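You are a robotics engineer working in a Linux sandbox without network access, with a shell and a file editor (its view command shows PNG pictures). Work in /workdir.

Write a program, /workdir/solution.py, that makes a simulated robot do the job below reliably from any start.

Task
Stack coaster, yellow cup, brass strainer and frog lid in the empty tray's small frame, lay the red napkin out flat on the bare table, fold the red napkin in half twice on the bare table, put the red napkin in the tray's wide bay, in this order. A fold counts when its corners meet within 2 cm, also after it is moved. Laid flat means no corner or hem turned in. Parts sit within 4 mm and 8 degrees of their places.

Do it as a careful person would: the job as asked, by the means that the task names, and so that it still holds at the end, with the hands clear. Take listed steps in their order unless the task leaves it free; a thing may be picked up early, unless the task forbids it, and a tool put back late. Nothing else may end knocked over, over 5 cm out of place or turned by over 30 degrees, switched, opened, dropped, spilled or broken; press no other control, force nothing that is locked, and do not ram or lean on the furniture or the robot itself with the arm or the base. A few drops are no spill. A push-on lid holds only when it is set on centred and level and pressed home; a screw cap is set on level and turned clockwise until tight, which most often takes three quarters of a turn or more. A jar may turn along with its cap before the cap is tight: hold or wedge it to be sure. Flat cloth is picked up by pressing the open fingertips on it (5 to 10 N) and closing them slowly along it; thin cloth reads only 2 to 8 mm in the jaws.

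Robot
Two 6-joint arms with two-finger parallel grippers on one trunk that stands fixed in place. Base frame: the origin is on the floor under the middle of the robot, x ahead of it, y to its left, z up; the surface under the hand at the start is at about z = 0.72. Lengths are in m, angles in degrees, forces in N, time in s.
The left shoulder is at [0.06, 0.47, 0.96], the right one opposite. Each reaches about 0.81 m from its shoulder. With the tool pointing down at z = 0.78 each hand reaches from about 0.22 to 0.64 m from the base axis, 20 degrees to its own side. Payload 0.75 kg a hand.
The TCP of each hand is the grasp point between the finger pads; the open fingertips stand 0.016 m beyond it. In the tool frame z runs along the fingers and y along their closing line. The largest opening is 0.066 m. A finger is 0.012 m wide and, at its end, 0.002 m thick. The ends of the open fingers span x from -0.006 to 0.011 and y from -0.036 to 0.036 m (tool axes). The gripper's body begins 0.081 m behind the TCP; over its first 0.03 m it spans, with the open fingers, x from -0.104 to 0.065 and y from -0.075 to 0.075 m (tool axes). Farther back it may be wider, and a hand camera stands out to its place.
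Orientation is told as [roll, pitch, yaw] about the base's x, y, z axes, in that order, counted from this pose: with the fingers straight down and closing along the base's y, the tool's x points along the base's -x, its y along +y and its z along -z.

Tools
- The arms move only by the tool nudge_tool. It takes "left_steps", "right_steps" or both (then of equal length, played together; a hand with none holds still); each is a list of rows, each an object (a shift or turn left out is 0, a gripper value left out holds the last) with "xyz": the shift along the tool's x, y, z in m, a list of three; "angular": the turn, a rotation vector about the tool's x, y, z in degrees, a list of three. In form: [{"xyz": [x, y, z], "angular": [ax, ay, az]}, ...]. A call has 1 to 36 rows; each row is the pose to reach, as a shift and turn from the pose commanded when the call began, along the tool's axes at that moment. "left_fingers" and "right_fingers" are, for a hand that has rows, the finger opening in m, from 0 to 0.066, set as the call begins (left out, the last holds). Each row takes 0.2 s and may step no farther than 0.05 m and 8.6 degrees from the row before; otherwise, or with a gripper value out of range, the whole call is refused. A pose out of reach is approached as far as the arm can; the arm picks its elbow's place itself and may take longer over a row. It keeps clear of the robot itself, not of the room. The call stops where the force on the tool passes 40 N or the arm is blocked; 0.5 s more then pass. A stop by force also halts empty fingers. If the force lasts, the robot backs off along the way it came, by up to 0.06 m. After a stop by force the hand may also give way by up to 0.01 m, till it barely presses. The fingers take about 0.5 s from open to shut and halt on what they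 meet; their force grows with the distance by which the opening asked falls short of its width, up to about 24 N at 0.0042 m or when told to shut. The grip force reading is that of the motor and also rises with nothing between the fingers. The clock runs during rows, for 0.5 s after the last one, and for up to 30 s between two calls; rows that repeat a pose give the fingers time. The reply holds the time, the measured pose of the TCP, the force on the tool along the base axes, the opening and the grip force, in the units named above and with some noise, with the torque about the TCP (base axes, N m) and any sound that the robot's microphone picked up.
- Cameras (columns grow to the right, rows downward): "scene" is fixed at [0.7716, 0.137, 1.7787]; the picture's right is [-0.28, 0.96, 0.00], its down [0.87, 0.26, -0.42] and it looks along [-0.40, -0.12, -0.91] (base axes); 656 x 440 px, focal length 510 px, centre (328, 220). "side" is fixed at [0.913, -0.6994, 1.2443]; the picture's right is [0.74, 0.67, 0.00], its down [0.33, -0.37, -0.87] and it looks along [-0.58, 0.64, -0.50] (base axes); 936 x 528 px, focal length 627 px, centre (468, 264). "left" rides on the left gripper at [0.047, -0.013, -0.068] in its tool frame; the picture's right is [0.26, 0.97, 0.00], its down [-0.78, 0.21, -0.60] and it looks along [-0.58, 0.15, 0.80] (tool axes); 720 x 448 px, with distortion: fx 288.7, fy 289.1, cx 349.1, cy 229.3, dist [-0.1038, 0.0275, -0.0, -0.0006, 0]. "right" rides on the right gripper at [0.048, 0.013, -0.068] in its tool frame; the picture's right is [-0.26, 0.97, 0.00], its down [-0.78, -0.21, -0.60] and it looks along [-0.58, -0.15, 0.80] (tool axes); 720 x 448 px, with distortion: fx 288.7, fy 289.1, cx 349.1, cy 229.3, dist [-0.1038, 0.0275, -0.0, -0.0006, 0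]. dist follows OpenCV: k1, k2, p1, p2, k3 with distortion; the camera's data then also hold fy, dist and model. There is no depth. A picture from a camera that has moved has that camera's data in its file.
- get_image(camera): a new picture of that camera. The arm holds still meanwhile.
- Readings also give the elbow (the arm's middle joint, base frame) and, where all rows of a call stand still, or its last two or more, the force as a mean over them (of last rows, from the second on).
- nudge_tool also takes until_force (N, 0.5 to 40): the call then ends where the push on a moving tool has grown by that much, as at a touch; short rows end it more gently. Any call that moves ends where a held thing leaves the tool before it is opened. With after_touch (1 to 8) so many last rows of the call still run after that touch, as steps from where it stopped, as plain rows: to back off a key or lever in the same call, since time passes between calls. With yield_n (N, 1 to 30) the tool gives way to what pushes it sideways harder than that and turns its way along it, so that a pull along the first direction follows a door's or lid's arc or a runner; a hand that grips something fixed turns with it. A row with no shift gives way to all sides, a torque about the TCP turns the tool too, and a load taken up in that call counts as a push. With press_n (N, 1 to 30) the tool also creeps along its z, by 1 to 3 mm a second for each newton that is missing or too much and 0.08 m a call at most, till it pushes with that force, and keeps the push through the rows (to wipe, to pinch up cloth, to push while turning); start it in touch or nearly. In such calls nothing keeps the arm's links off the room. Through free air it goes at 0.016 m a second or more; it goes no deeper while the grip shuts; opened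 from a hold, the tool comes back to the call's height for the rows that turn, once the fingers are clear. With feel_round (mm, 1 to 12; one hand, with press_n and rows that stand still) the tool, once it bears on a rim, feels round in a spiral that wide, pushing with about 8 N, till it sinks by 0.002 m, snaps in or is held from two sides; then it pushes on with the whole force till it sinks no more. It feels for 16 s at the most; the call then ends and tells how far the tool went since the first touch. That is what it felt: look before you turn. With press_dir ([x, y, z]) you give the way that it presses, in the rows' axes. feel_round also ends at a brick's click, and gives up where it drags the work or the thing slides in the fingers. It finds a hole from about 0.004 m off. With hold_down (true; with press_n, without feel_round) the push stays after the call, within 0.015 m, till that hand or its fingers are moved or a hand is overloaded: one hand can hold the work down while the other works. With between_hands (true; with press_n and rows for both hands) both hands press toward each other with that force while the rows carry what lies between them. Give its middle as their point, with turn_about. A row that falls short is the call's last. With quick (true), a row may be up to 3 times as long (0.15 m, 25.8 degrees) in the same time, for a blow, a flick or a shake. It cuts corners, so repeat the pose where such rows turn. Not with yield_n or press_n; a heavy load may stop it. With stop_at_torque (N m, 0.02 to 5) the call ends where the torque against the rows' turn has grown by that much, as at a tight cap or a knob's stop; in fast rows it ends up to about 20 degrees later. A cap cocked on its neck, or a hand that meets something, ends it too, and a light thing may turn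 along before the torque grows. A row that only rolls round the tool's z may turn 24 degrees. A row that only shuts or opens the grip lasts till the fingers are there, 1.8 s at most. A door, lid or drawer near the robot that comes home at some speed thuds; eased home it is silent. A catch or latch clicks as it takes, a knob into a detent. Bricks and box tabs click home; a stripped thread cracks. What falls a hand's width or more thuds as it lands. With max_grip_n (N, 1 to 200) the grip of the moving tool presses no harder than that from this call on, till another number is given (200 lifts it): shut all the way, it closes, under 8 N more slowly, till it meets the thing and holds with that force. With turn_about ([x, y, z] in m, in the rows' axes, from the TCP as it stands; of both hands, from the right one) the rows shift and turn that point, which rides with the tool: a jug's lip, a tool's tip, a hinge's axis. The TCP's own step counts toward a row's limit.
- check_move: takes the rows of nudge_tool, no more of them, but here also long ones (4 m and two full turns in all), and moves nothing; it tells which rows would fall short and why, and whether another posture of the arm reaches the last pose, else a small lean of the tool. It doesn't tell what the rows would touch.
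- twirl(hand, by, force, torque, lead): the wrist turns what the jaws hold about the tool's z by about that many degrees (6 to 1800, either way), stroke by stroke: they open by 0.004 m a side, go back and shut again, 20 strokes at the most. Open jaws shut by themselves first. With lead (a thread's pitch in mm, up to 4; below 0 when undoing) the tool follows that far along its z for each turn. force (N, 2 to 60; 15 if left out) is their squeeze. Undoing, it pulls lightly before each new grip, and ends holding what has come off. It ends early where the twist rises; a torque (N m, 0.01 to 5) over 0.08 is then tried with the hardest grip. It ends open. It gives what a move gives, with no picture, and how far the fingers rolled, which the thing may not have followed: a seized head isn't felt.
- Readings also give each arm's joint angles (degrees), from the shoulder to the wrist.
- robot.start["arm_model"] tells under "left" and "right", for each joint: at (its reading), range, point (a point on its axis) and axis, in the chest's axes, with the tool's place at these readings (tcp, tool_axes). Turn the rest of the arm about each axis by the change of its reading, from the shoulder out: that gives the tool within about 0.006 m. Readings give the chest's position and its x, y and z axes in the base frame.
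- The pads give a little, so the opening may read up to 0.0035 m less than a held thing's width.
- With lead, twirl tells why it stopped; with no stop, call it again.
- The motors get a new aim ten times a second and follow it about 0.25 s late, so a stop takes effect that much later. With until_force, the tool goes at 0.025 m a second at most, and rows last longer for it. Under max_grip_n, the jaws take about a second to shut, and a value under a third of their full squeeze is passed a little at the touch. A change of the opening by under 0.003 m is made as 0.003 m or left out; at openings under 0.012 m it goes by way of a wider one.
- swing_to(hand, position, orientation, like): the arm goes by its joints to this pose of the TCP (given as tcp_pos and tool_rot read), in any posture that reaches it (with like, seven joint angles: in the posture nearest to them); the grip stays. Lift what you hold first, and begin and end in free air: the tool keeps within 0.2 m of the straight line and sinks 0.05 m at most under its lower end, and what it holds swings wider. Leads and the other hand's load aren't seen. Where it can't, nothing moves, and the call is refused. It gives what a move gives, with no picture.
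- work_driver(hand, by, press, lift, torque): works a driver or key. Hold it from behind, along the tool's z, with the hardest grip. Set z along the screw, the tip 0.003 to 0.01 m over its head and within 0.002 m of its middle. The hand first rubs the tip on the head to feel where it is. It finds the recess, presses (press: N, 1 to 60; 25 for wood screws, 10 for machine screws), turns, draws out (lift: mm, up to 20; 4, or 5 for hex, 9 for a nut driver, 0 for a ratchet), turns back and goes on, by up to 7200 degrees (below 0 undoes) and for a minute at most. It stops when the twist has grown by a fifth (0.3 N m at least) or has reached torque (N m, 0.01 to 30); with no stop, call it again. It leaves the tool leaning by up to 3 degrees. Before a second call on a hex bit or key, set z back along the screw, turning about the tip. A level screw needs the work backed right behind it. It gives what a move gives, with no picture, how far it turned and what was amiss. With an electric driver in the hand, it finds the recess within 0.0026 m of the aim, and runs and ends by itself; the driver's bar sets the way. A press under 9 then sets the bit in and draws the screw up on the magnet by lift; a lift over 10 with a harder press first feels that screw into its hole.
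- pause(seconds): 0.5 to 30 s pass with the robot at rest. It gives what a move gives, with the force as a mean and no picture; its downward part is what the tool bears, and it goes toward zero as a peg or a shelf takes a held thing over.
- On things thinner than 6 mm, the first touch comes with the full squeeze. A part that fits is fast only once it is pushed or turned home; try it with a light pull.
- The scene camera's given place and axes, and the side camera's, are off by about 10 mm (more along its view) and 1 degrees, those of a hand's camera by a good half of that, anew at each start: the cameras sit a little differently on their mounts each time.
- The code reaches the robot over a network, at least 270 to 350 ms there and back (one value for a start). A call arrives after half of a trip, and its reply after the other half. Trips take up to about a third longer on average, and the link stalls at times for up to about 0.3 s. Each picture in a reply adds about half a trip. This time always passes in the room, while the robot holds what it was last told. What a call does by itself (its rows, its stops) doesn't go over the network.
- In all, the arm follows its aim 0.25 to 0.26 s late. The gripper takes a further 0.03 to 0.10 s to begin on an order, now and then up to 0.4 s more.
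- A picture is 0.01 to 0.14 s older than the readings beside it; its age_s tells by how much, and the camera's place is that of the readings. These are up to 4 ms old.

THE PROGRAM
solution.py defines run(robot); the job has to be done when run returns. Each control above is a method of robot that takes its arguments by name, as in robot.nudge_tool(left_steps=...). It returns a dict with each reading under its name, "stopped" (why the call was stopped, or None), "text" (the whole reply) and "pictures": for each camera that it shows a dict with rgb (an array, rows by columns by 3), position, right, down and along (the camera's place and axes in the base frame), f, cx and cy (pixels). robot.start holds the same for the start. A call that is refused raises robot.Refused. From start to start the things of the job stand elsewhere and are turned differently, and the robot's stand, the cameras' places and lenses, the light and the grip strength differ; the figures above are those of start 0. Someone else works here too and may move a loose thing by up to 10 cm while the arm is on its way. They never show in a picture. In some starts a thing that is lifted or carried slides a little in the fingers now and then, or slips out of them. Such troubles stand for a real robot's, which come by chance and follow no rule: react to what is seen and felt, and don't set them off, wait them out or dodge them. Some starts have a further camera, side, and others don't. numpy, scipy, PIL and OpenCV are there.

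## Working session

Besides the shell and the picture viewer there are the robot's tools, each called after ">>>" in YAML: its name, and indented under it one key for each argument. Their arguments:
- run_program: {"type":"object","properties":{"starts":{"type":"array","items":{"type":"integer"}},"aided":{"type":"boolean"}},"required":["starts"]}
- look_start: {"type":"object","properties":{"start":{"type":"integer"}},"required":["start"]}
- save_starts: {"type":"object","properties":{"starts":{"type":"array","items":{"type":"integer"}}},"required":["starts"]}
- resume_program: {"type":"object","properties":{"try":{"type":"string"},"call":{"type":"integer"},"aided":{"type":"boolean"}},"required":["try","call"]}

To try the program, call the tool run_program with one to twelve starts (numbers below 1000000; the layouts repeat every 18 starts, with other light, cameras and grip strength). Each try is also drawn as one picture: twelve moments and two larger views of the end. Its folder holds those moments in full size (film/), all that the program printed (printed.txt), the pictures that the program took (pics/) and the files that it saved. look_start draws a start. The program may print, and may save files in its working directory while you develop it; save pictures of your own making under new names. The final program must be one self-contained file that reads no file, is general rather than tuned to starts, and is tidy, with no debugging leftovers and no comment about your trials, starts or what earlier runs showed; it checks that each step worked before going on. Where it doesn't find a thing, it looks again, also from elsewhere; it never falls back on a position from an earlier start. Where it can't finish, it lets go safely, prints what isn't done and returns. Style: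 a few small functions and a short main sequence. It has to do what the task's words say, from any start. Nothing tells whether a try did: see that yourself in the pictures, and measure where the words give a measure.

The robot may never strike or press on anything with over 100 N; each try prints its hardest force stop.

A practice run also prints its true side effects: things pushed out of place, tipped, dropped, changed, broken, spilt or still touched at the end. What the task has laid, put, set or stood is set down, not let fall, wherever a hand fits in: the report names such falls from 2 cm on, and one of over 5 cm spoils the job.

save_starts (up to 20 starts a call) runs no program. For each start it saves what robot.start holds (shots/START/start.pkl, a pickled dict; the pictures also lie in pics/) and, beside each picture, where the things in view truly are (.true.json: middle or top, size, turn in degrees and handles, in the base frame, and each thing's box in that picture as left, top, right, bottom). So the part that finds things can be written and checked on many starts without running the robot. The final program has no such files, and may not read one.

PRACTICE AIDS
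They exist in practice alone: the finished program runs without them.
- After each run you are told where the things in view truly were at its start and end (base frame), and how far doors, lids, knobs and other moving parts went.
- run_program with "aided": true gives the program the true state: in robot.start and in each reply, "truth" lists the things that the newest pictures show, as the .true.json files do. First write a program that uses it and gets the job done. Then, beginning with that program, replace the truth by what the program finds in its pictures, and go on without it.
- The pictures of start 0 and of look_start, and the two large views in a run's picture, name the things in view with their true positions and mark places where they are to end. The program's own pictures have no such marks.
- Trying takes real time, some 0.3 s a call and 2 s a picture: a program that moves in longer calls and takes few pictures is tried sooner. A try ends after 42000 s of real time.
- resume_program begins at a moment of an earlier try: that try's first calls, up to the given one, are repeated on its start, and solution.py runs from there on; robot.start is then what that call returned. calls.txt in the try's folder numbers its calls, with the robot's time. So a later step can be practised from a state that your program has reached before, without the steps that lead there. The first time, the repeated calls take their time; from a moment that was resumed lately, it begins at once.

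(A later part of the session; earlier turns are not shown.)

```bash
cd /workdir && cat src/a_base.py src/b1_room.py src/b2_robot.py
```

```text
"""Stacks a guest tea set in its tray, then lays out, folds and stows the napkin.

The scene camera finds things and checks each step; the hand cameras calibrate the arms
and measure close up. A hand's pose is that of the point between its fingertips.
Lengths are in metres and angles in degrees unless a comment says otherwise.
"""
import copy
from collections import namedtuple
from contextlib import suppress
from functools import partial
from itertools import cycle, product

import cv2
import numpy as np
from scipy import ndimage
from scipy.optimize import least_squares
from scipy.spatial.transform import Rotation

TABLE = 0.72                 # height of the table top
TIP = 0.016                  # fingertips beyond the TCP
OPEN = 0.066                 # largest finger opening
UP = np.array([0.0, 0.0, 1.0])


class Trouble(Exception):
    """A step that could not be done."""


# ---------------------------------------------------------------- geometry

def turn(vector):
    """Rotation matrix of a rotation vector in radians."""
    return cv2.Rodrigues(np.asarray(vector, float))[0]


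def frame(rotation=np.eye(3), position=(0, 0, 0)):
    pose = np.eye(4)
    pose[:3, :3], pose[:3, 3] = rotation, position
    return pose


def level(position, yaw=0.0):
    return frame(turn(UP * np.radians(yaw)), position)


def hand_pose(tip, yaw=0.0, lean=0.0):
    """Fingers down, closing across the heading yaw and leaning toward it."""
    return level(tip, yaw) @ frame(turn([0, -np.radians(lean), 0]) @ np.diag([-1.0, 1, -1]))


def aimed(target, yaw, lean, away):
    """A hand pose at a distance from the target, which then shows clear of the fingers in its camera."""
    return hand_pose(target, yaw, lean) @ frame(position=[0.3 * away - 0.014, 0, -away])


def shifted(pose, by):
    return frame(position=by) @ pose


def nudged(pose, change):
    """The pose after a shift and a turn (radians) about its own origin."""
    return frame(turn(change[3:]) @ pose[:3, :3], pose[:3, 3] + change[:3])


def tilted(pose, yaw, tilt):
    """The hand with its fingers swung toward a heading."""
    return nudged(pose, np.r_[0, 0, 0, -toward(yaw + 90) * np.radians(tilt)])


def apply(pose, points):
    return np.asarray(points) @ pose[:3, :3].T + pose[:3, 3]


def gap(a, b):
    """Shift and rotation vector (radians) from pose a to pose b, in base axes."""
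    return b[:3, 3] - a[:3, 3], Rotation.from_matrix(b[:3, :3] @ a[:3, :3].T).as_rotvec()


def between(a, b, share):
    shift, spin = gap(a, b)
    return frame(turn(spin * share) @ a[:3, :3], a[:3, 3] + shift * share)


def norm(v):
    return np.linalg.norm(v, axis=-1)


def dot(a, b):
    return np.sum(a * b, axis=-1)


def unit(v):
    return v / (norm(v)[..., None] + 1e-12)


def heading(v):
    return np.degrees(np.arctan2(v[1], v[0]))


def toward(yaw):
    return np.array([np.cos(np.radians(yaw)), np.sin(np.radians(yaw)), 0.0])


def wrap(angle, period=360):
    return (angle + period / 2) % period - period / 2


def at_height(point, height):
    return np.array([point[0], point[1], TABLE + height])


# ---------------------------------------------------------------- keeping clear

def hand_balls():
    """Balls that enclose a hand, fingers first: x, y, z and radius in its frame, and the side it opens to."""
    fingers = [(0, side * r / 2, -back, r, side) for back, r in ((.03, .009), (.055, .015), (.08, .021))
               for side in (-1, 1)]
    rail = [(x, y, -.11, .017, 0) for x in (-.015, .015) for y in (-.06, -.03, 0, .03, .06)]
    camera = [(x, y, -.093, .016, 0) for x in (.04, .053) for y in (-.012, .012)]
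    rest = [(-.05, 0, -.125, .025, 0), (-.085, 0, -.125, .028, 0), (-.085, 0, -.15, .025, 0),
            (0, 0, -.15, .04, 0), (0, 0, -.19, .04, 0)]
    return np.array(fingers + rail + camera + rest)


class Room:
    """What the arms must keep clear of, and how far poses fail to."""

    BALLS = hand_balls()
    RADII = np.r_[BALLS[:, 3], [.04] * 5]
    MARGIN = 0.007

    def __init__(self):
        self.boxes, self.edge = {}, None
        self.put("platform", [-.04, 0, .81], [.218, .62, .05])

    def put(self, name, middle, half, yaw=0.0):
        self.boxes[name] = (level(middle, yaw), np.array(half))

    def top_near(self, point, radius):
        """The height of the tallest thing on the table within a radius of a point."""
        return max([TABLE] + [pose[2, 3] + half[2] for pose, half in self.boxes.values() if norm(
            np.maximum(np.abs((point - pose[:3, 3]) @ pose[:3, :2]) - half[:2], 0)) <= radius])

    def bare(self, points, margin):
        """Whether all points lie on the bare table, with a margin to its edge and to the things on it."""
        return all(point[0] > self.edge + margin and self.top_near(point, margin) == TABLE for point in points)

    def arm_strain(self, arm, poses, width, stretch=0):
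        """For a stack of poses: the centres of the arm's balls, and by how much each limit is passed."""
        elbow, wrist, angles = arm.posture(poses)
        local = self.BALLS[:, :3] + np.outer(self.BALLS[:, 4], [0, width / 2, 0])
        hand = np.einsum("nij,kj->nki", poses[:, :3, :3], local) + poses[:, None, :3, 3]
        balls = np.hstack([hand, wrist[:, None] + (elbow - wrist)[:, None] * np.linspace(0, 1, 5)[:, None]])
        span = norm(wrist - arm.shoulder)[:, None]
        down, aside = angles[:, 1:2] * np.cos(np.radians(angles[:, :1])), angles[:, 1:2] * np.sin(np.radians(angles[:, :1]))
        over = [span - 0.57 - stretch, 0.2 - span, (np.abs(angles[:, 1:]) - [118, 162]) / 500, (29 - down - np.hypot(aside, 10)) / 500,
                (TABLE + self.MARGIN + self.RADII - balls[..., 2])[:, 6:]]
        for pose, half in self.boxes.values():
            beyond = np.abs((balls - pose[:3, 3]) @ pose[:3, :3]) - half
            over.append(self.RADII + self.MARGIN - norm(np.maximum(beyond, 0)) - np.minimum(beyond.max(-1), 0))
        return balls, np.hstack(over)

    def strain(self, poses, widths, moving):
        """By how much the moving arms pass each limit, for stacks of poses of one or both arms."""
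        parts = [self.arm_strain(arm, poses[arm], widths[arm]) for arm in poses]
        over = [part[1] for arm, part in zip(poses, parts) if arm in moving]
        if len(parts) == 2:
            apart = norm(parts[0][0][:, :, None] - parts[1][0][:, None]) - self.RADII - self.RADII[:, None]
            over.append((3 * self.MARGIN - apart.min(-1)) / 2)
        return np.maximum(np.hstack(over), 0)

    def ease(self, goals, widths, give, change=None):
        """Poses near the goals that pass no limit, the change that leads to them and the strain left.

        give tells, for each arm that may yield, how readily it does: the shift, then the turns
        about its heading, its closing line and the vertical.
        """
        scale = np.concatenate([np.r_[[g[0]] * 3, np.radians(g[1:])] for g in give.values()])
        last = np.zeros(len(scale)) if change is None else change
        change, probes = last, np.vstack([np.zeros(len(scale)), np.eye(len(scale)) * 0.01])

        def varied(changes):
            poses = {arm: np.repeat(goal[None], len(changes), 0) for arm, goal in goals.items()}
            for arm, part in zip(give, np.split(changes * scale, len(give), 1)):
                axes = level([0, 0, 0], heading(goals[arm][:3, 1]) - 90)[:3, :3]
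                tilt, spin = (Rotation.from_rotvec(part[:, 3:] * share @ axes.T) for share in ([1, 1, 0], [0, 0, 1]))
                poses[arm][:, :3, :3] = (spin * tilt).as_matrix() @ goals[arm][:3, :3]
                poses[arm][:, :3, 3] += part[:, :3]
            return poses

        for count in range(30):
            over = self.strain(varied(change + probes), widths, give) / 0.001
            slope = (over[1:] - over[0]) / 0.01
            step = np.linalg.solve(slope @ slope.T + np.eye(len(scale)), -slope @ over[0] - change + 0.5 * last)
            if norm(step) < 0.01:
                break
            change = change + step / max(1, norm(step) / (0.5 * 0.85 ** count))
        poses = varied(change[None])
        return {arm: poses[arm][0] for arm in give}, change, self.strain(poses, widths, give).max()


# ---------------------------------------------------------------- the robot

# How readily a hand yields, as Room.ease takes it.
FREE = (0.01, 15, 15, 15)    # empty, in the air
HELD = (0, 15, 20, 15)       # with cloth in its fingers
LEVEL = (0, 0, 15, 4)        # both fingertips at one height


class Arm:
    """Kinematics of one arm, with its lag and the errors that its readings do not show."""

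    JOINTS = [0, 1, 3, 4, 5, 6]
    # Spread of the errors: joint zeros (radians), base shift, camera shift and turn.
    SPREAD = np.array([.012, .008, .008, .04, .04, .05] + [.006] * 3 + [.004] * 3 + [.008] * 3)
    # How far friction lets each joint trail its command.
    PLAY = np.radians([.15, .65, .42, .1, .12, .1])

    def __init__(self, side, start):
        model, chest = start["arm_model"][side], np.array(start["chest position"])
        self.side = side
        self.zero = np.radians(model["at"])[self.JOINTS]
        self.limits = np.radians(model["range"])[self.JOINTS]
        self.points = np.array(model["point"])[self.JOINTS] + chest
        self.axes = unit(np.array(model["axis"])[self.JOINTS])
        tool = Rotation.from_matrix(np.array(model["tool_axes"]).T).as_matrix()
        self.tool = frame(tool, model["tcp"] + chest) @ frame(position=UP * TIP)
        self.shoulder = self.points[1]
        self.error, self.wood = np.zeros(len(self.SPREAD)), None
        self.floor = 0.0             # how high the fingertips seem to be when they touch the table
        self.note(start)
        self.play = np.zeros(6)
        self.take_stock()

    def note(self, reply):
        angles = Rotation.from_euler("xyz", reply[self.side + "_tool_rot"], degrees=True)
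        tcp = frame(angles.as_matrix() @ np.diag([-1.0, 1, -1]), reply[self.side + "_tcp_pos"])
        self.read = tcp @ frame(position=UP * TIP)
        self.joints = self.solve(self.read, np.radians(reply[self.side + "_joint angles"])[self.JOINTS])[0]
        self.width = reply[self.side + "_grip_width"]

    def take_stock(self):
        """Counts what the hand has missed so far as done, so that the next move makes up for it."""
        self.sent = self.chain(self.joints + self.play)[0]

    def chain(self, joints):
        """The hand's pose, and a point and the axis of each joint."""
        pose, points, axes = np.eye(4), [], []
        for point, axis, angle in zip(self.points, self.axes, joints - self.zero):
            points.append(apply(pose, point))
            axes.append(pose[:3, :3] @ axis)
            spin = turn(axis * angle)
            pose = pose @ frame(spin, point - spin @ point)
        return pose @ self.tool, np.array(points), np.array(axes)

    def solve(self, pose, joints):
        """Joint angles near the given ones for a pose, and how far they miss it."""
        for _ in range(25):
            now, points, axes = self.chain(joints)
            miss = np.concatenate(gap(now, pose))
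            if norm(miss) < 2e-5:
                break
            slope = np.hstack([np.cross(axes, now[:3, 3] - points), axes]).T
            step = slope.T @ np.linalg.solve(slope @ slope.T + 1e-4 * np.eye(6), miss)
            joints = np.clip(joints + step / max(1, 2 * norm(step)), *self.limits.T)
        return joints, norm(miss)

    def posture(self, poses):
        """For a stack of hand poses: elbows, wrists, and the wrist's swing, bend and roll in degrees."""
        fingers = poses[:, :3, 2]
        wrist = poses[:, :3, 3] - 0.216 * fingers
        span = norm(wrist - self.shoulder)[:, None]
        out = (wrist - self.shoulder) / span
        hinge = unit(np.cross(UP, out))
        along = (span ** 2 + 0.306 ** 2 - 0.3 ** 2) / (2 * span)
        elbow = self.shoulder + out * along + np.cross(out, hinge) * np.sqrt(np.maximum(0.306 ** 2 - along ** 2, 0))
        fore = unit(wrist - elbow)
        axis = unit(np.cross(fore, fingers))
        swing, roll, flat = (np.arctan2(dot(np.cross(a, b), about), dot(a, b)) for a, b, about in (
            (hinge, axis, fore), (axis, poses[:, :3, 1], fingers), (hinge, poses[:, :3, 1], fingers)))
        bend = np.arccos(np.clip(dot(fore, fingers), -1, 1))
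        return elbow, wrist, np.degrees([swing, bend, flat + wrap(roll - flat, 2 * np.pi)]).T

    def halfway(self, a, b):
        """A pose between two, on the way round that the wrist can roll."""
        outward = np.array([heading(pose[:3, 3] - self.shoulder) for pose in (a, b)])
        first, last = outward + wrap([heading(pose[:3, 1]) - 90 for pose in (a, b)] - outward)
        half = np.r_[0, 0, 0, UP * np.radians(last - first) / 2]
        return between(nudged(a, half), nudged(b, -half), 0.5)

    def true_pose(self, joints, error):
        return shifted(self.chain(joints + error[:6])[0], error[6:9])

    @property
    def pose(self):
        return self.true_pose(self.joints, self.error)

    @property
    def tip(self):
        return self.pose[:3, 3]

    def pressing(self, force):
        """The options that make a call press straight down."""
        return {"press_n": force, "press_dir": (-self.pose[2, :3]).tolist()}

    def outline(self):
        """Centres and radii of balls that cover the whole arm."""
        elbow, wrist, _ = self.posture(self.pose[None])
        links = np.vstack([np.linspace(wrist[0], elbow[0], 12), np.linspace(elbow[0], self.shoulder, 10)])
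        hand = Room.BALLS[:, :3] + np.outer(Room.BALLS[:, 4], [0, self.width / 2, 0])
        tips = [(0, side * self.width / 2, -back) for side in (-1, 1) for back in (.005, .017, .042)]
        return (np.vstack([apply(self.pose, np.vstack([hand, tips])), links]),
                np.r_[Room.BALLS[:, 3], [.005, .007, .012] * 2, [.03] * 12, [.045] * 10])

    def lead(self, poses):
        """Commands that take the hand truly through the poses, each with the joints' share of play."""
        joints, anchor, play, last, out = self.joints, self.joints, self.play, self.sent, []
        for pose in poses:
            joints = self.solve(shifted(pose, -self.error[6:9]), joints + self.error[:6])[0] - self.error[:6]
            moved = np.abs(joints - anchor) > 0.001
            play = np.where(moved, self.PLAY * np.sign(joints - anchor), play)
            anchor = np.where(moved, joints, anchor)
            command = self.chain(anchor + play)[0]
            shift, spin = gap(last, command)
            last = between(last, command, 1 / max(1, norm(shift) / 0.046, norm(spin) / 0.11))
            out.append((last, play))
        return out

    def row(self, command):
        """The step from the last command to this one, as nudge_tool takes it."""
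        step = frame(position=UP * TIP) @ np.linalg.inv(self.sent) @ command @ frame(position=-UP * TIP)
        return {"xyz": step[:3, 3].tolist(),
                "angular": Rotation.from_matrix(step[:3, :3]).as_rotvec(degrees=True).tolist()}


class Rig:
    """Both arms and the cameras."""

    def __init__(self, robot):
        self.robot = robot
        self.left, self.right = Arm("left", robot.start), Arm("right", robot.start)
        self.arms = (self.left, self.right)
        self.room, self.stand = Room(), Stand()

    def look(self, arm=None):
        """A new picture from a hand's camera, or else from the scene camera."""
        mount = arm or self.stand
        picture = self.robot.get_image(camera=mount.side)["pictures"][mount.side]
        return View(picture, mount, [other for other in self.arms if other is not arm])

    def strain(self, stations):
        """By how much both hands would pass their limits at these stations, all in all."""
        poses = {arm: np.array([station[arm] for station in stations]) for arm in self.arms}
        return norm(self.room.strain(poses, {arm: arm.width for arm in self.arms}, self.arms).max(0))

    def ease(self, stations, give, grip=None):
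        """The stations, changed so as to keep clear and in reach, and the worst strain that is left."""
        eased, change, worst = [], None, 0.0
        widths = {arm: arm.width if grip is None or arm not in stations[0] else grip for arm in self.arms}
        for goals in stations:
            poses, change, strain = self.room.ease(now(self.arms) | goals, widths, {arm: give for arm in goals}, change)
            eased.append(poses)
            worst = max(worst, strain)
        return eased, worst

    def steer(self, *stations, give=HELD, **options):
        """A move on which the hands turn aside as far as they must, and pass by a station that stops them."""
        way = fill([now(stations[0]), *stations], 0.04, 12)
        way, strain = self.ease(way, give, options.get("grip"))
        if strain > Room.MARGIN:
            raise Trouble("no clear way for the arms")
        for attempt in range(3):
            if self.move(*way, **options):
                return True
            reached = np.argmin([sum(norm(arm.tip - goal[:3, 3]) for arm, goal in goals.items()) for goals in way])
            way = way[reached + 2:] or way[-1:]
        return False

    def travel(self, goals, over=0.13, give=FREE, speed=0.17, **options):
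        """Takes the hands up to a height over the table, across and down to their goals."""
        def raised(pose):
            return shifted(pose, UP * max(0, TABLE + over - pose[2, 3]))

        first, last = ({arm: raised(poses[arm]) for arm in goals} for poses in (now(goals), goals))
        halfway = {arm: arm.halfway(first[arm], last[arm]) for arm in goals}
        return self.steer(first, halfway, last, goals, give=give, speed=speed, **options)

    def move(self, *stations, speed=0.14, grip=None, free=True, **options):
        """Takes the hands through stations, each a pose for every moving arm. True unless stopped.

        What a free move misses, the next one makes up for; not so where a touch may hold it back.
        """
        arms = list(stations[0])
        dense = fill([now(arms), *stations], 0.2 * speed, 5.0)
        plans = {arm: arm.lead([station[arm] for station in dense]) for arm in arms}
        for first in range(0, len(dense), 27):
            part = {arm: plan[first:first + 27] for arm, plan in plans.items()}
            if not self.send({arm: [arm.row(pose) for pose, _ in plan] for arm, plan in part.items()}, grip, options):
                return False
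            for arm, plan in part.items():
                arm.sent, arm.play = plan[-1]
        for arm in arms:
            if free:
                arm.take_stock()
        return True

    def send(self, rows, grip, options):
        call = dict(options)
        for arm in rows:
            call[arm.side + "_steps"] = rows[arm]
            if grip is not None:
                call[arm.side + "_fingers"] = float(grip)
        try:
            reply = self.robot.nudge_tool(**call)
        except self.robot.Refused as refusal:
            raise Trouble(f"a move was refused ({refusal})")
        short = bool(reply["stopped"]) or "out of reach" in reply["text"]
        for arm in self.arms:
            arm.note(reply)
            if reply["stopped"] or (arm in rows and (short or "press_n" in options)):
                arm.take_stock()
        return not short

    def lower(self, goals, hover=0.005, within=0.0012, point=(0, 0, 0)):
        """Stops over the goals to correct what a point of the hand misses, then goes down. False if held up."""
        def off(arm):
            return norm(apply(arm.pose - goals[arm], point)[:2]) > within

        if not self.move(lifted(goals, hover), speed=0.045):
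            return False
        for _ in range(4):
            if arms := list(filter(off, goals)):
                self.move({arm: shifted(goals[arm], UP * (arm.tip[2] - goals[arm][2, 3] - .0005)) for arm in arms})
        return self.move(goals, speed=0.02, free=False) and all(arm.tip[2] < goals[arm][2, 3] + .004 for arm in goals)

    def stay(self, arms, rows=1, grip=None, **options):
        self.send({arm: [{"xyz": [0, 0, 0]}] * rows for arm in arms}, grip, options)
        for arm in arms:
            arm.take_stock()

    def press(self, arm, force, rows, grip=None, **options):
        self.stay([arm], rows, grip, **arm.pressing(force), **options)


def now(arms):
    return {arm: arm.pose for arm in arms}


def lifted(poses, height):
    return {arm: shifted(pose, UP * height) for arm, pose in poses.items()}


def fill(stations, shift, spin):
    """The stations after the first, with more between them so that no step exceeds shift or spin."""
    dense = []
    for last, goals in zip(stations, stations[1:]):
        gaps = [gap(last[arm], goals[arm]) for arm in goals]
        count = max(1, int(np.ceil(max(max(norm(s) / shift, np.degrees(norm(r)) / spin) for s, r in gaps))))
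        dense += [{arm: between(last[arm], goals[arm], (k + 1) / count) for arm in goals} for k in range(count)]
    return dense
```

```bash
cd /workdir && cat dev/log3.py dev/x44.py dev/var.py dev/st.py dev/pt.py; cat l.sh b.sh build.sh
```

```text
def h_draw(r,rig,site): c=tc(); log('RES heap',mm(c-site),tn())
wrapfn('draw_out',h_draw)
def rectof(o):
    (_,wh,a)=cv2.minAreaRect(o.rim[:,:2].astype(np.float32)); c=o.corners(); return mm(sorted(wh)),round(wrap(a,90)),round(o.area/wh[0]/wh[1],2),mm(norm(c-np.roll(c,1,0)))
_lo=look_over
def look_over(rig): HAS['view']=_lo(rig); return HAS['view']
def h_over(r,rig,h=None):
    HAS['ol']=r; log('RES  overview',round(r.area,4),*rectof(r),tn())
wrapfn('overview',h_over)
def h_close(r,rig,corners,w):
    c=tc(False); log('RES  close',r and [(a.side[0],nearest(c,t[0]),mm(t[0]-c[nearest(c,t[0])]),round(t[1])) for a,t in r.items()])
wrapfn('close_ups',h_close)
def h_sweep(r,rig,goals,w):
    c=tc(); c=c[HAS['o1']] if w>.06 else c
    log('RES  sweep',r,[(a.side[0],a.width,show(g),mm(a.tip-g[:3,3]),[mm((p-a.tip)@a.pose[:3,:3]) for p in c if norm(p-a.tip)<.05]) for a,g in goals.items()])
wrapfn('sweep',h_sweep)
def h_spread(r,rig,site): c=tc(); log('RES  spread',sides(c),tn())
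wrapfn('spread',h_spread)
def h_trail(r,rig,site): log('RES  trails',r)
wrapfn('trails_flat',h_trail)
def sv(t,**X):
    save(HAS['rig'],t,o1=HAS.get('o1'),**X)
    if P.get('stop')==t: raise Trouble('stop')
def h_lay(r,rig):
    r=HAS['ol'].corners(); c=tc(False); o=[nearest(c,p) for p in r]; HAS['o1']=[o[k] for k in (0,3,1,2)]; c=c[o]
    log('RES laid',o,mm(norm(c-np.roll(c,1,0))),mm(norm(c-np.roll(c,2,0))[:2]),mm(c[:,2]-TABLE),tn()); shot()
TOPS=[]
def top(view,mid,h=.003,r=.16):
    x,y=np.meshgrid(np.arange(r,-r,-r/150),np.arange(r,-r,-r/150),indexing='ij'); pts=np.dstack([x+mid[0],y+mid[1],0*x+TABLE+h])
    im=sample(view.rgb,view.project(pts)).copy(); TOPS.append(im); cv2.imwrite(f'top{len(TOPS):02d}.png',im[...,::-1])
def shot(): top(HAS['view'],HAS['ol'].middle)
def mtilt(a): return round(float(np.degrees(np.arcsin(a.pose[2,1]))),1)
def DBG(n,*a):
    rig=HAS['rig']
    if n=='before':
        goals,w=a; ax=unit(goals[rig.left][:3,1]*[1,1,0]); HAS['ax']=ax=ax*np.sign(ax[0]+ax[1]); c=HAS['c0']=tc(); L,R_=rig.arms; HAS['tl']={x:[mtilt(x)] for x in rig.arms}
        HAS['own']=own=(L,L,R_,R_) if abs(ax[0])>.7 else [max(rig.arms,key=lambda x:goals[x][0,3])]*4; log('RES  before',mm([(c[i]-goals[x][:3,3])@ax for i,x in zip(HAS['o1'],own)]))
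    if n=='stage':
        for x in rig.arms: HAS['tl'][x].append(mtilt(x))
        log('RES   st',[mm((x.tip-g[:3,3])@g[:3,:2]) for x,g in a[0].items()])
    if n=='land': log('RES   land',a[0].side[0],mm((a[0].tip-a[1][:3,3])@a[1][:3,:3]),mtilt(a[0]))
    if n=='drawn': log('RES  drawn',a[0].side[0],mm(a[1]))
    if n=='grips': log('RES  grips',a[0],mm([a[1],norm(a[2][0]-a[2][1])]))
    if n=='down': HAS['end']=a[0]; log('RES  down',a[0][:2].round(3),mm([norm(rig.left.tip-rig.right.tip)]),[show(x.pose) for x in rig.arms],[x.width for x in rig.arms])
def h_f1(r,rig):
    c=tc(); o=HAS['o1']; log('RES F1',r,'T-B left',mm(c[o[1]]-c[o[0]]),'right',mm(c[o[3]]-c[o[2]])); shot()
def h_pl(r,rig,goals,*_):
    c=tc(); ax=HAS['ax']; o=HAS['o1']; log('RES  tilts',*HAS['tl'].values())
    log('RES pinch',[round(a.width*1000,1) for a in rig.arms],'hand',mm([(a.tip-g[:3,3])@ax for a,g in goals.items()]),'moved',mm((c-HAS['c0'])[o]@ax),'now',mm([(c[i]-x.tip)@ax for i,x in zip(o,HAS['own'])]))
wrapfn('pinch_line',h_pl)
_DBG=DBG
def EU(end,p): return mm(np.asarray(p)@end.axes.T)
def O4(c): o=HAS['o1']; return c[[o[0],o[1],o[3],o[2]]]   # bottom to top in the packet
def held_idx(end): return slice(2,4) if end.side>0 else slice(0,4)
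def pics(rig,*arms):
    if P.get('pics',1):
        for a in arms: SPY[0].get_image(camera=a.side)
def DBG(n,*a):
    rig=HAS['rig']; _DBG(n,*a)
    if n=='end': end=a[0]; c=HAS['c0']=O4(tc()); log('RES end',end.side,mm(end.corner[:2]),round(end.yaw),EU(end,c-end.corner))
    if n=='crease': log('RES  crease',EU(a[0],a[1]-a[0].corner)[:2])
    if n=='pinched': end,A=a; c=O4(tc()); log('RES  pinched',A.width,show(A.pose),EU(end,A.tip-end.corner),'moved',EU(end,(c-HAS['c0'])[held_idx(end)]))
    if n=='sight': end,s=a; c=O4(tc(False)); log('RES  sight',s is not None and (EU(end,s-end.corner)[:2],[EU(end,p-s) for p in c if norm(p-s)<.05]))
    if n=='slide': end,B=a; c=O4(tc()); log('RES  slide',show(B.pose),jj(B),EU(end,lowtip(B)-end.corner),EU(end,c[held_idx(end)]-end.corner)); pics(rig,B)
    if n=='far':
        far=a[0]; c=O4(tc()); o=far.corner; log('RES  far',mm(o[:2]),'c',EU(far,c-o),'tips',[EU(far,x.tip-o) for x in rig.arms],[show(x.pose) for x in rig.arms],[x.width for x in rig.arms])
    if n=='off': c=O4(tc()); o=at_height(c[:2].mean(0),0); log('RES  off',mm(o[:2]),mm(c-o),'tip',mm(a[0].tip-o))
    if n=='carry':
        c=O4(tc()); L=rig.left; log('RES  carry',a[0],L.width,show(L.pose),mm(L.tip-TRAY.place),[inhand(L,p) for p in c])
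        if P.get('pics',1): SPY[0].get_image(camera='scene')
    if n=='taken':
        end,r=a; B=rig.arms[::end.side][1]; c=O4(tc()); pics(rig,B); log('RES  taken',r,[x.width for x in rig.arms],[inhand(B,p) for p in c[2 if end.side>0 else 0:]],r and mm([*end.bite[:2],end.span,end.ear]))
    if n=='hem': c=tc(False); log('RES  hem',a[0] and [(nearest(c,t[0]),int(1000*norm(t[0]-c[nearest(c,t[0])]))) for t in a[0].values()],mm((c-lay_site(rig.room))[:,:2]))
def h_room(r,rig): log('RES room',fin(tc()),mm(tc(False).mean(0)-TRAY.place))
wrapfn('make_room',h_room)
def h_tug(r,rig,o,way):
    if r: log('RES  tug',way)
wrapfn('tug',h_tug)
def fin(c): c=O4(c); return f"3D {wide(c)} xy {wide(c*[1,1,0])} {mm(c-at_height(c.mean(0),0))}"
def h_f2(r,rig): log('RES F2',r,fin(tc())); shot()
def h_stow(r,rig):
    top(HAS['view'],apply(TRAY.pose,[0,.02,0]),.01); c=tc(); t=SPY[0].T['red napkin']; g=(TRAY.place-tfoot(TRAY))*[1,1,0]; bay=apply(TRAY.pose,[0,.044,0])
    b=(np.array(t['corners'])+g-bay)[:,:2]; log('RES STOW',fin(c),'box',mm(b.min(0)),mm(b.max(0)),tn())
def staged(name,hook,tag):
    wrapfn(name,hook); f=globals()[name]
    def g(rig,*a):
        r=f(rig,*a)
        sv(tag,args=a)
        return r
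    globals()[name]=g
staged('lay_out',h_lay,'laid'); staged('fold_once',h_f1,'t1'); staged('fold_again',h_f2,'t2')
def run(robot):
    P.update(popq() if robot.start['t']>1 else variant(robot)); log('RES P',P)
    R,rig,tag,X=begin(robot,P.get('force')); HAS.update(rig=rig,o1=X.get('o1'))
    try:
        if tag is None:
            survey(rig)
            for p in PARTS: stack(rig,p)
            park(rig); rig.look(); log('RES final',[trel(p)[:2] for p in PARTS]); sv('stacked'); tag='stacked'
        if tag in('stacked','laid'): lay_out(rig); fold_once(rig); tag='t1'
        if tag=='t1':
            if not overview(rig).fills(.283,.143,.035): raise Trouble('F1')
            fold_again(rig)
            if not overview(rig).fills(.145,.14,.04): raise Trouble('F2')
        try: stow(rig)
        finally: look_over(rig); h_stow(0,rig)
    except Trouble as e: log('RES Trouble',e); tc()
    except Exception: log('RES Error',traceback.format_exc()[-600:])
    dump(R)
VAR=dict(b1=[0])
def variant(robot):
    r=np.random.default_rng(int(robot.start['pictures']['scene']['rgb'].sum())); return {k:v[int(r.integers(len(v)))] for k,v in VAR.items()}
# ---- states and cloth logging
def skey(r): return f"/workdir/states/{r['t']:.1f}_{r['left_joint angles'][0]:.0f}_{r['right_joint angles'][1]:.0f}.pkl"
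def save(rig,tag,**extra):
    R=SPY[0]; rig.send({a:[{"xyz":[0,0,0]}] for a in rig.arms},None,{}); M=(*rig.arms,rig.stand)
    pickle.dump(dict(err=[a.error for a in M],poses=[th.pose for th in THINGS],boxes=rig.room.boxes,edge=rig.room.edge,woods=[a.wood for a in M],model=R.start['arm_model'],n=R.n,tag=tag,extra=extra,floor=[a.floor for a in rig.arms],play=[a.play for a in rig.arms],sent=[a.sent for a in rig.arms]),open(skey(R.last),'wb'))
    log('RES state',tag,R.n)
def begin(robot,force=None):
    R=Spy(robot); SPY.append(R)
    if R.start['t']<1: return R,Rig(R),None,{}
    import glob
    key=lambda f:np.array([float(x) for x in f.split('/')[-1][:-4].split('_')])
    fs=sorted(glob.glob('/workdir/states/*.pkl'),key=lambda f:np.abs(key(f)-key(skey(R.start))).sum())
    if force: fs=glob.glob(f'/workdir/states/{force}*.pkl')
    log('state file',fs[0],skey(R.start))
    S=pickle.load(open(fs[0],'rb')); R.start=dict(R.start); R.start['arm_model']=S['model']; rig=Rig(R); R.n=S['n']
    for a,e,w in zip((*rig.arms,rig.stand),S['err'],S['woods']): a.error,a.wood=e,w
    for th,p in zip(THINGS,S['poses']): th.put(p)
    for a,p,s in zip(rig.arms,S.get('play',[]),S.get('sent',[])):
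        if not force: a.play,a.sent=p,s
    for a,f in zip(rig.arms,S.get('floor',[])): a.floor=f
    rig.room.boxes,rig.room.edge=S['boxes'],S['edge']
    return R,rig,S['tag'],S['extra']
HAS={}
def tc(pic=True):
    """true corners in the model's frame"""
    R=SPY[0]
    if pic:
        if HAS.get('side',True):
            try: R.get_image(camera='side')
            except Exception: HAS['side']=False; R.n-=0
        if not HAS.get('side',True): R.get_image(camera='scene')
    if 'red napkin' not in R.T: return np.zeros((4,3))
    g=(TRAY.place-tfoot(TRAY))*[1,1,0]
    return np.array(R.T['red napkin']['own_corners'])+np.nan_to_num(g)
def tn(): t=SPY[0].T.get('red napkin',{}); return t.get('lies_open'),t.get('top_z')
def sloc(st,v): v=np.asarray(v); return mm([v@st.along,v@st.across,v[2]])
def nearest(c,p): return int(np.argmin(norm((c-p)[:,:2])))
def wide(c): return int(max(norm(a-b) for a in c for b in c)*1000)
TOPS=[]
def top(view,mid,h=.003,r=.16):
    x,y=np.meshgrid(np.arange(r,-r,-r/150),np.arange(r,-r,-r/150),indexing='ij'); pts=np.dstack([x+mid[0],y+mid[1],0*x+TABLE+h])
    im=sample(view.rgb,view.project(pts)).copy(); TOPS.append(im); cv2.imwrite(f'top{len(TOPS):02d}.png',im[...,::-1])
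def pointing(tip,h,slope,roll): return hand_pose(tip,h,90-slope)@frame(turn(UP*np.radians(roll)))
def shovel(low,h,slope,roll,w=OPEN):
    return pointing(np.array(low)+(toward(h)*np.sin(np.radians(slope))+UP*np.cos(np.radians(slope)))*(w/2+.002),h,slope,roll)
def lowtip(a): return min([apply(a.pose,[0,s*(a.width/2+.002),0]) for s in (1,-1)],key=lambda q:q[2])
def inhand(a,p): return mm((p-a.tip)@a.pose[:3,:3])
def jj(a): return np.degrees(a.joints[3:]).round().astype(int).tolist()
def scoop(R,rig,a,edge,h,slope,roll,Q,idx):
    """edge: point on the hem where the finger goes in"""
    F=lambda d,z,w=OPEN:{a:shovel(edge+toward(h)*d+UP*z,h,slope,roll,w)}; back=Q.get('back',.012); c0=tc(False); z=Q.get('zc',-.002)
    rel=lambda:((lowtip(a)-edge)@level([0,0,0],h)[:3,:3]*1000).round(1).tolist(); L=[]
    rig.move(F(-back,.03),speed=.06); rig.move(F(-back,.012),speed=.04); rig.move(F(-back,z),speed=.02,free=False); L.append(rel())
    for d in Q.get('ds',(.008,.024)):
        rig.move(F(d,z),speed=Q.get('speed',.03),free=False); R.get_image(camera=a.side); L.append((rel(),mm((tc(False)-c0)[idx])))
    rig.stay([a],grip=0,max_grip_n=200); c=tc(); log('RES scoop',a.side[0],*L); log('RES   w',a.width,'tip',loc(a.tip-edge,h),'moved',mm((c-c0)[idx]),'in',[inhand(a,p) for p in c[idx]],jj(a))
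#!/bin/sh
# l.sh RUN [regex] [width]: RES lines
for d in runs/$1_*; do echo "== $d"; grep ^RES $d/dev.txt | grep -E "${2:-.}" | cut -c5-${3:-200} | sed 's/, /,/g; s/  */ /g'; done
#!/bin/sh
cd /workdir; ./build.sh dev/st.py dev/pt.py dev/log3.py dev/var.py dev/x44.py "$@"
#!/bin/sh
# usage: build.sh [dev main]; without argument: the final program
cd /workdir
if [ -n "$1" ]; then cat src/*.py dev/hooks.py "$@" > solution.py; else cat src/*.py > solution.py; fi
python3 -m py_compile solution.py && wc -l solution.py
```

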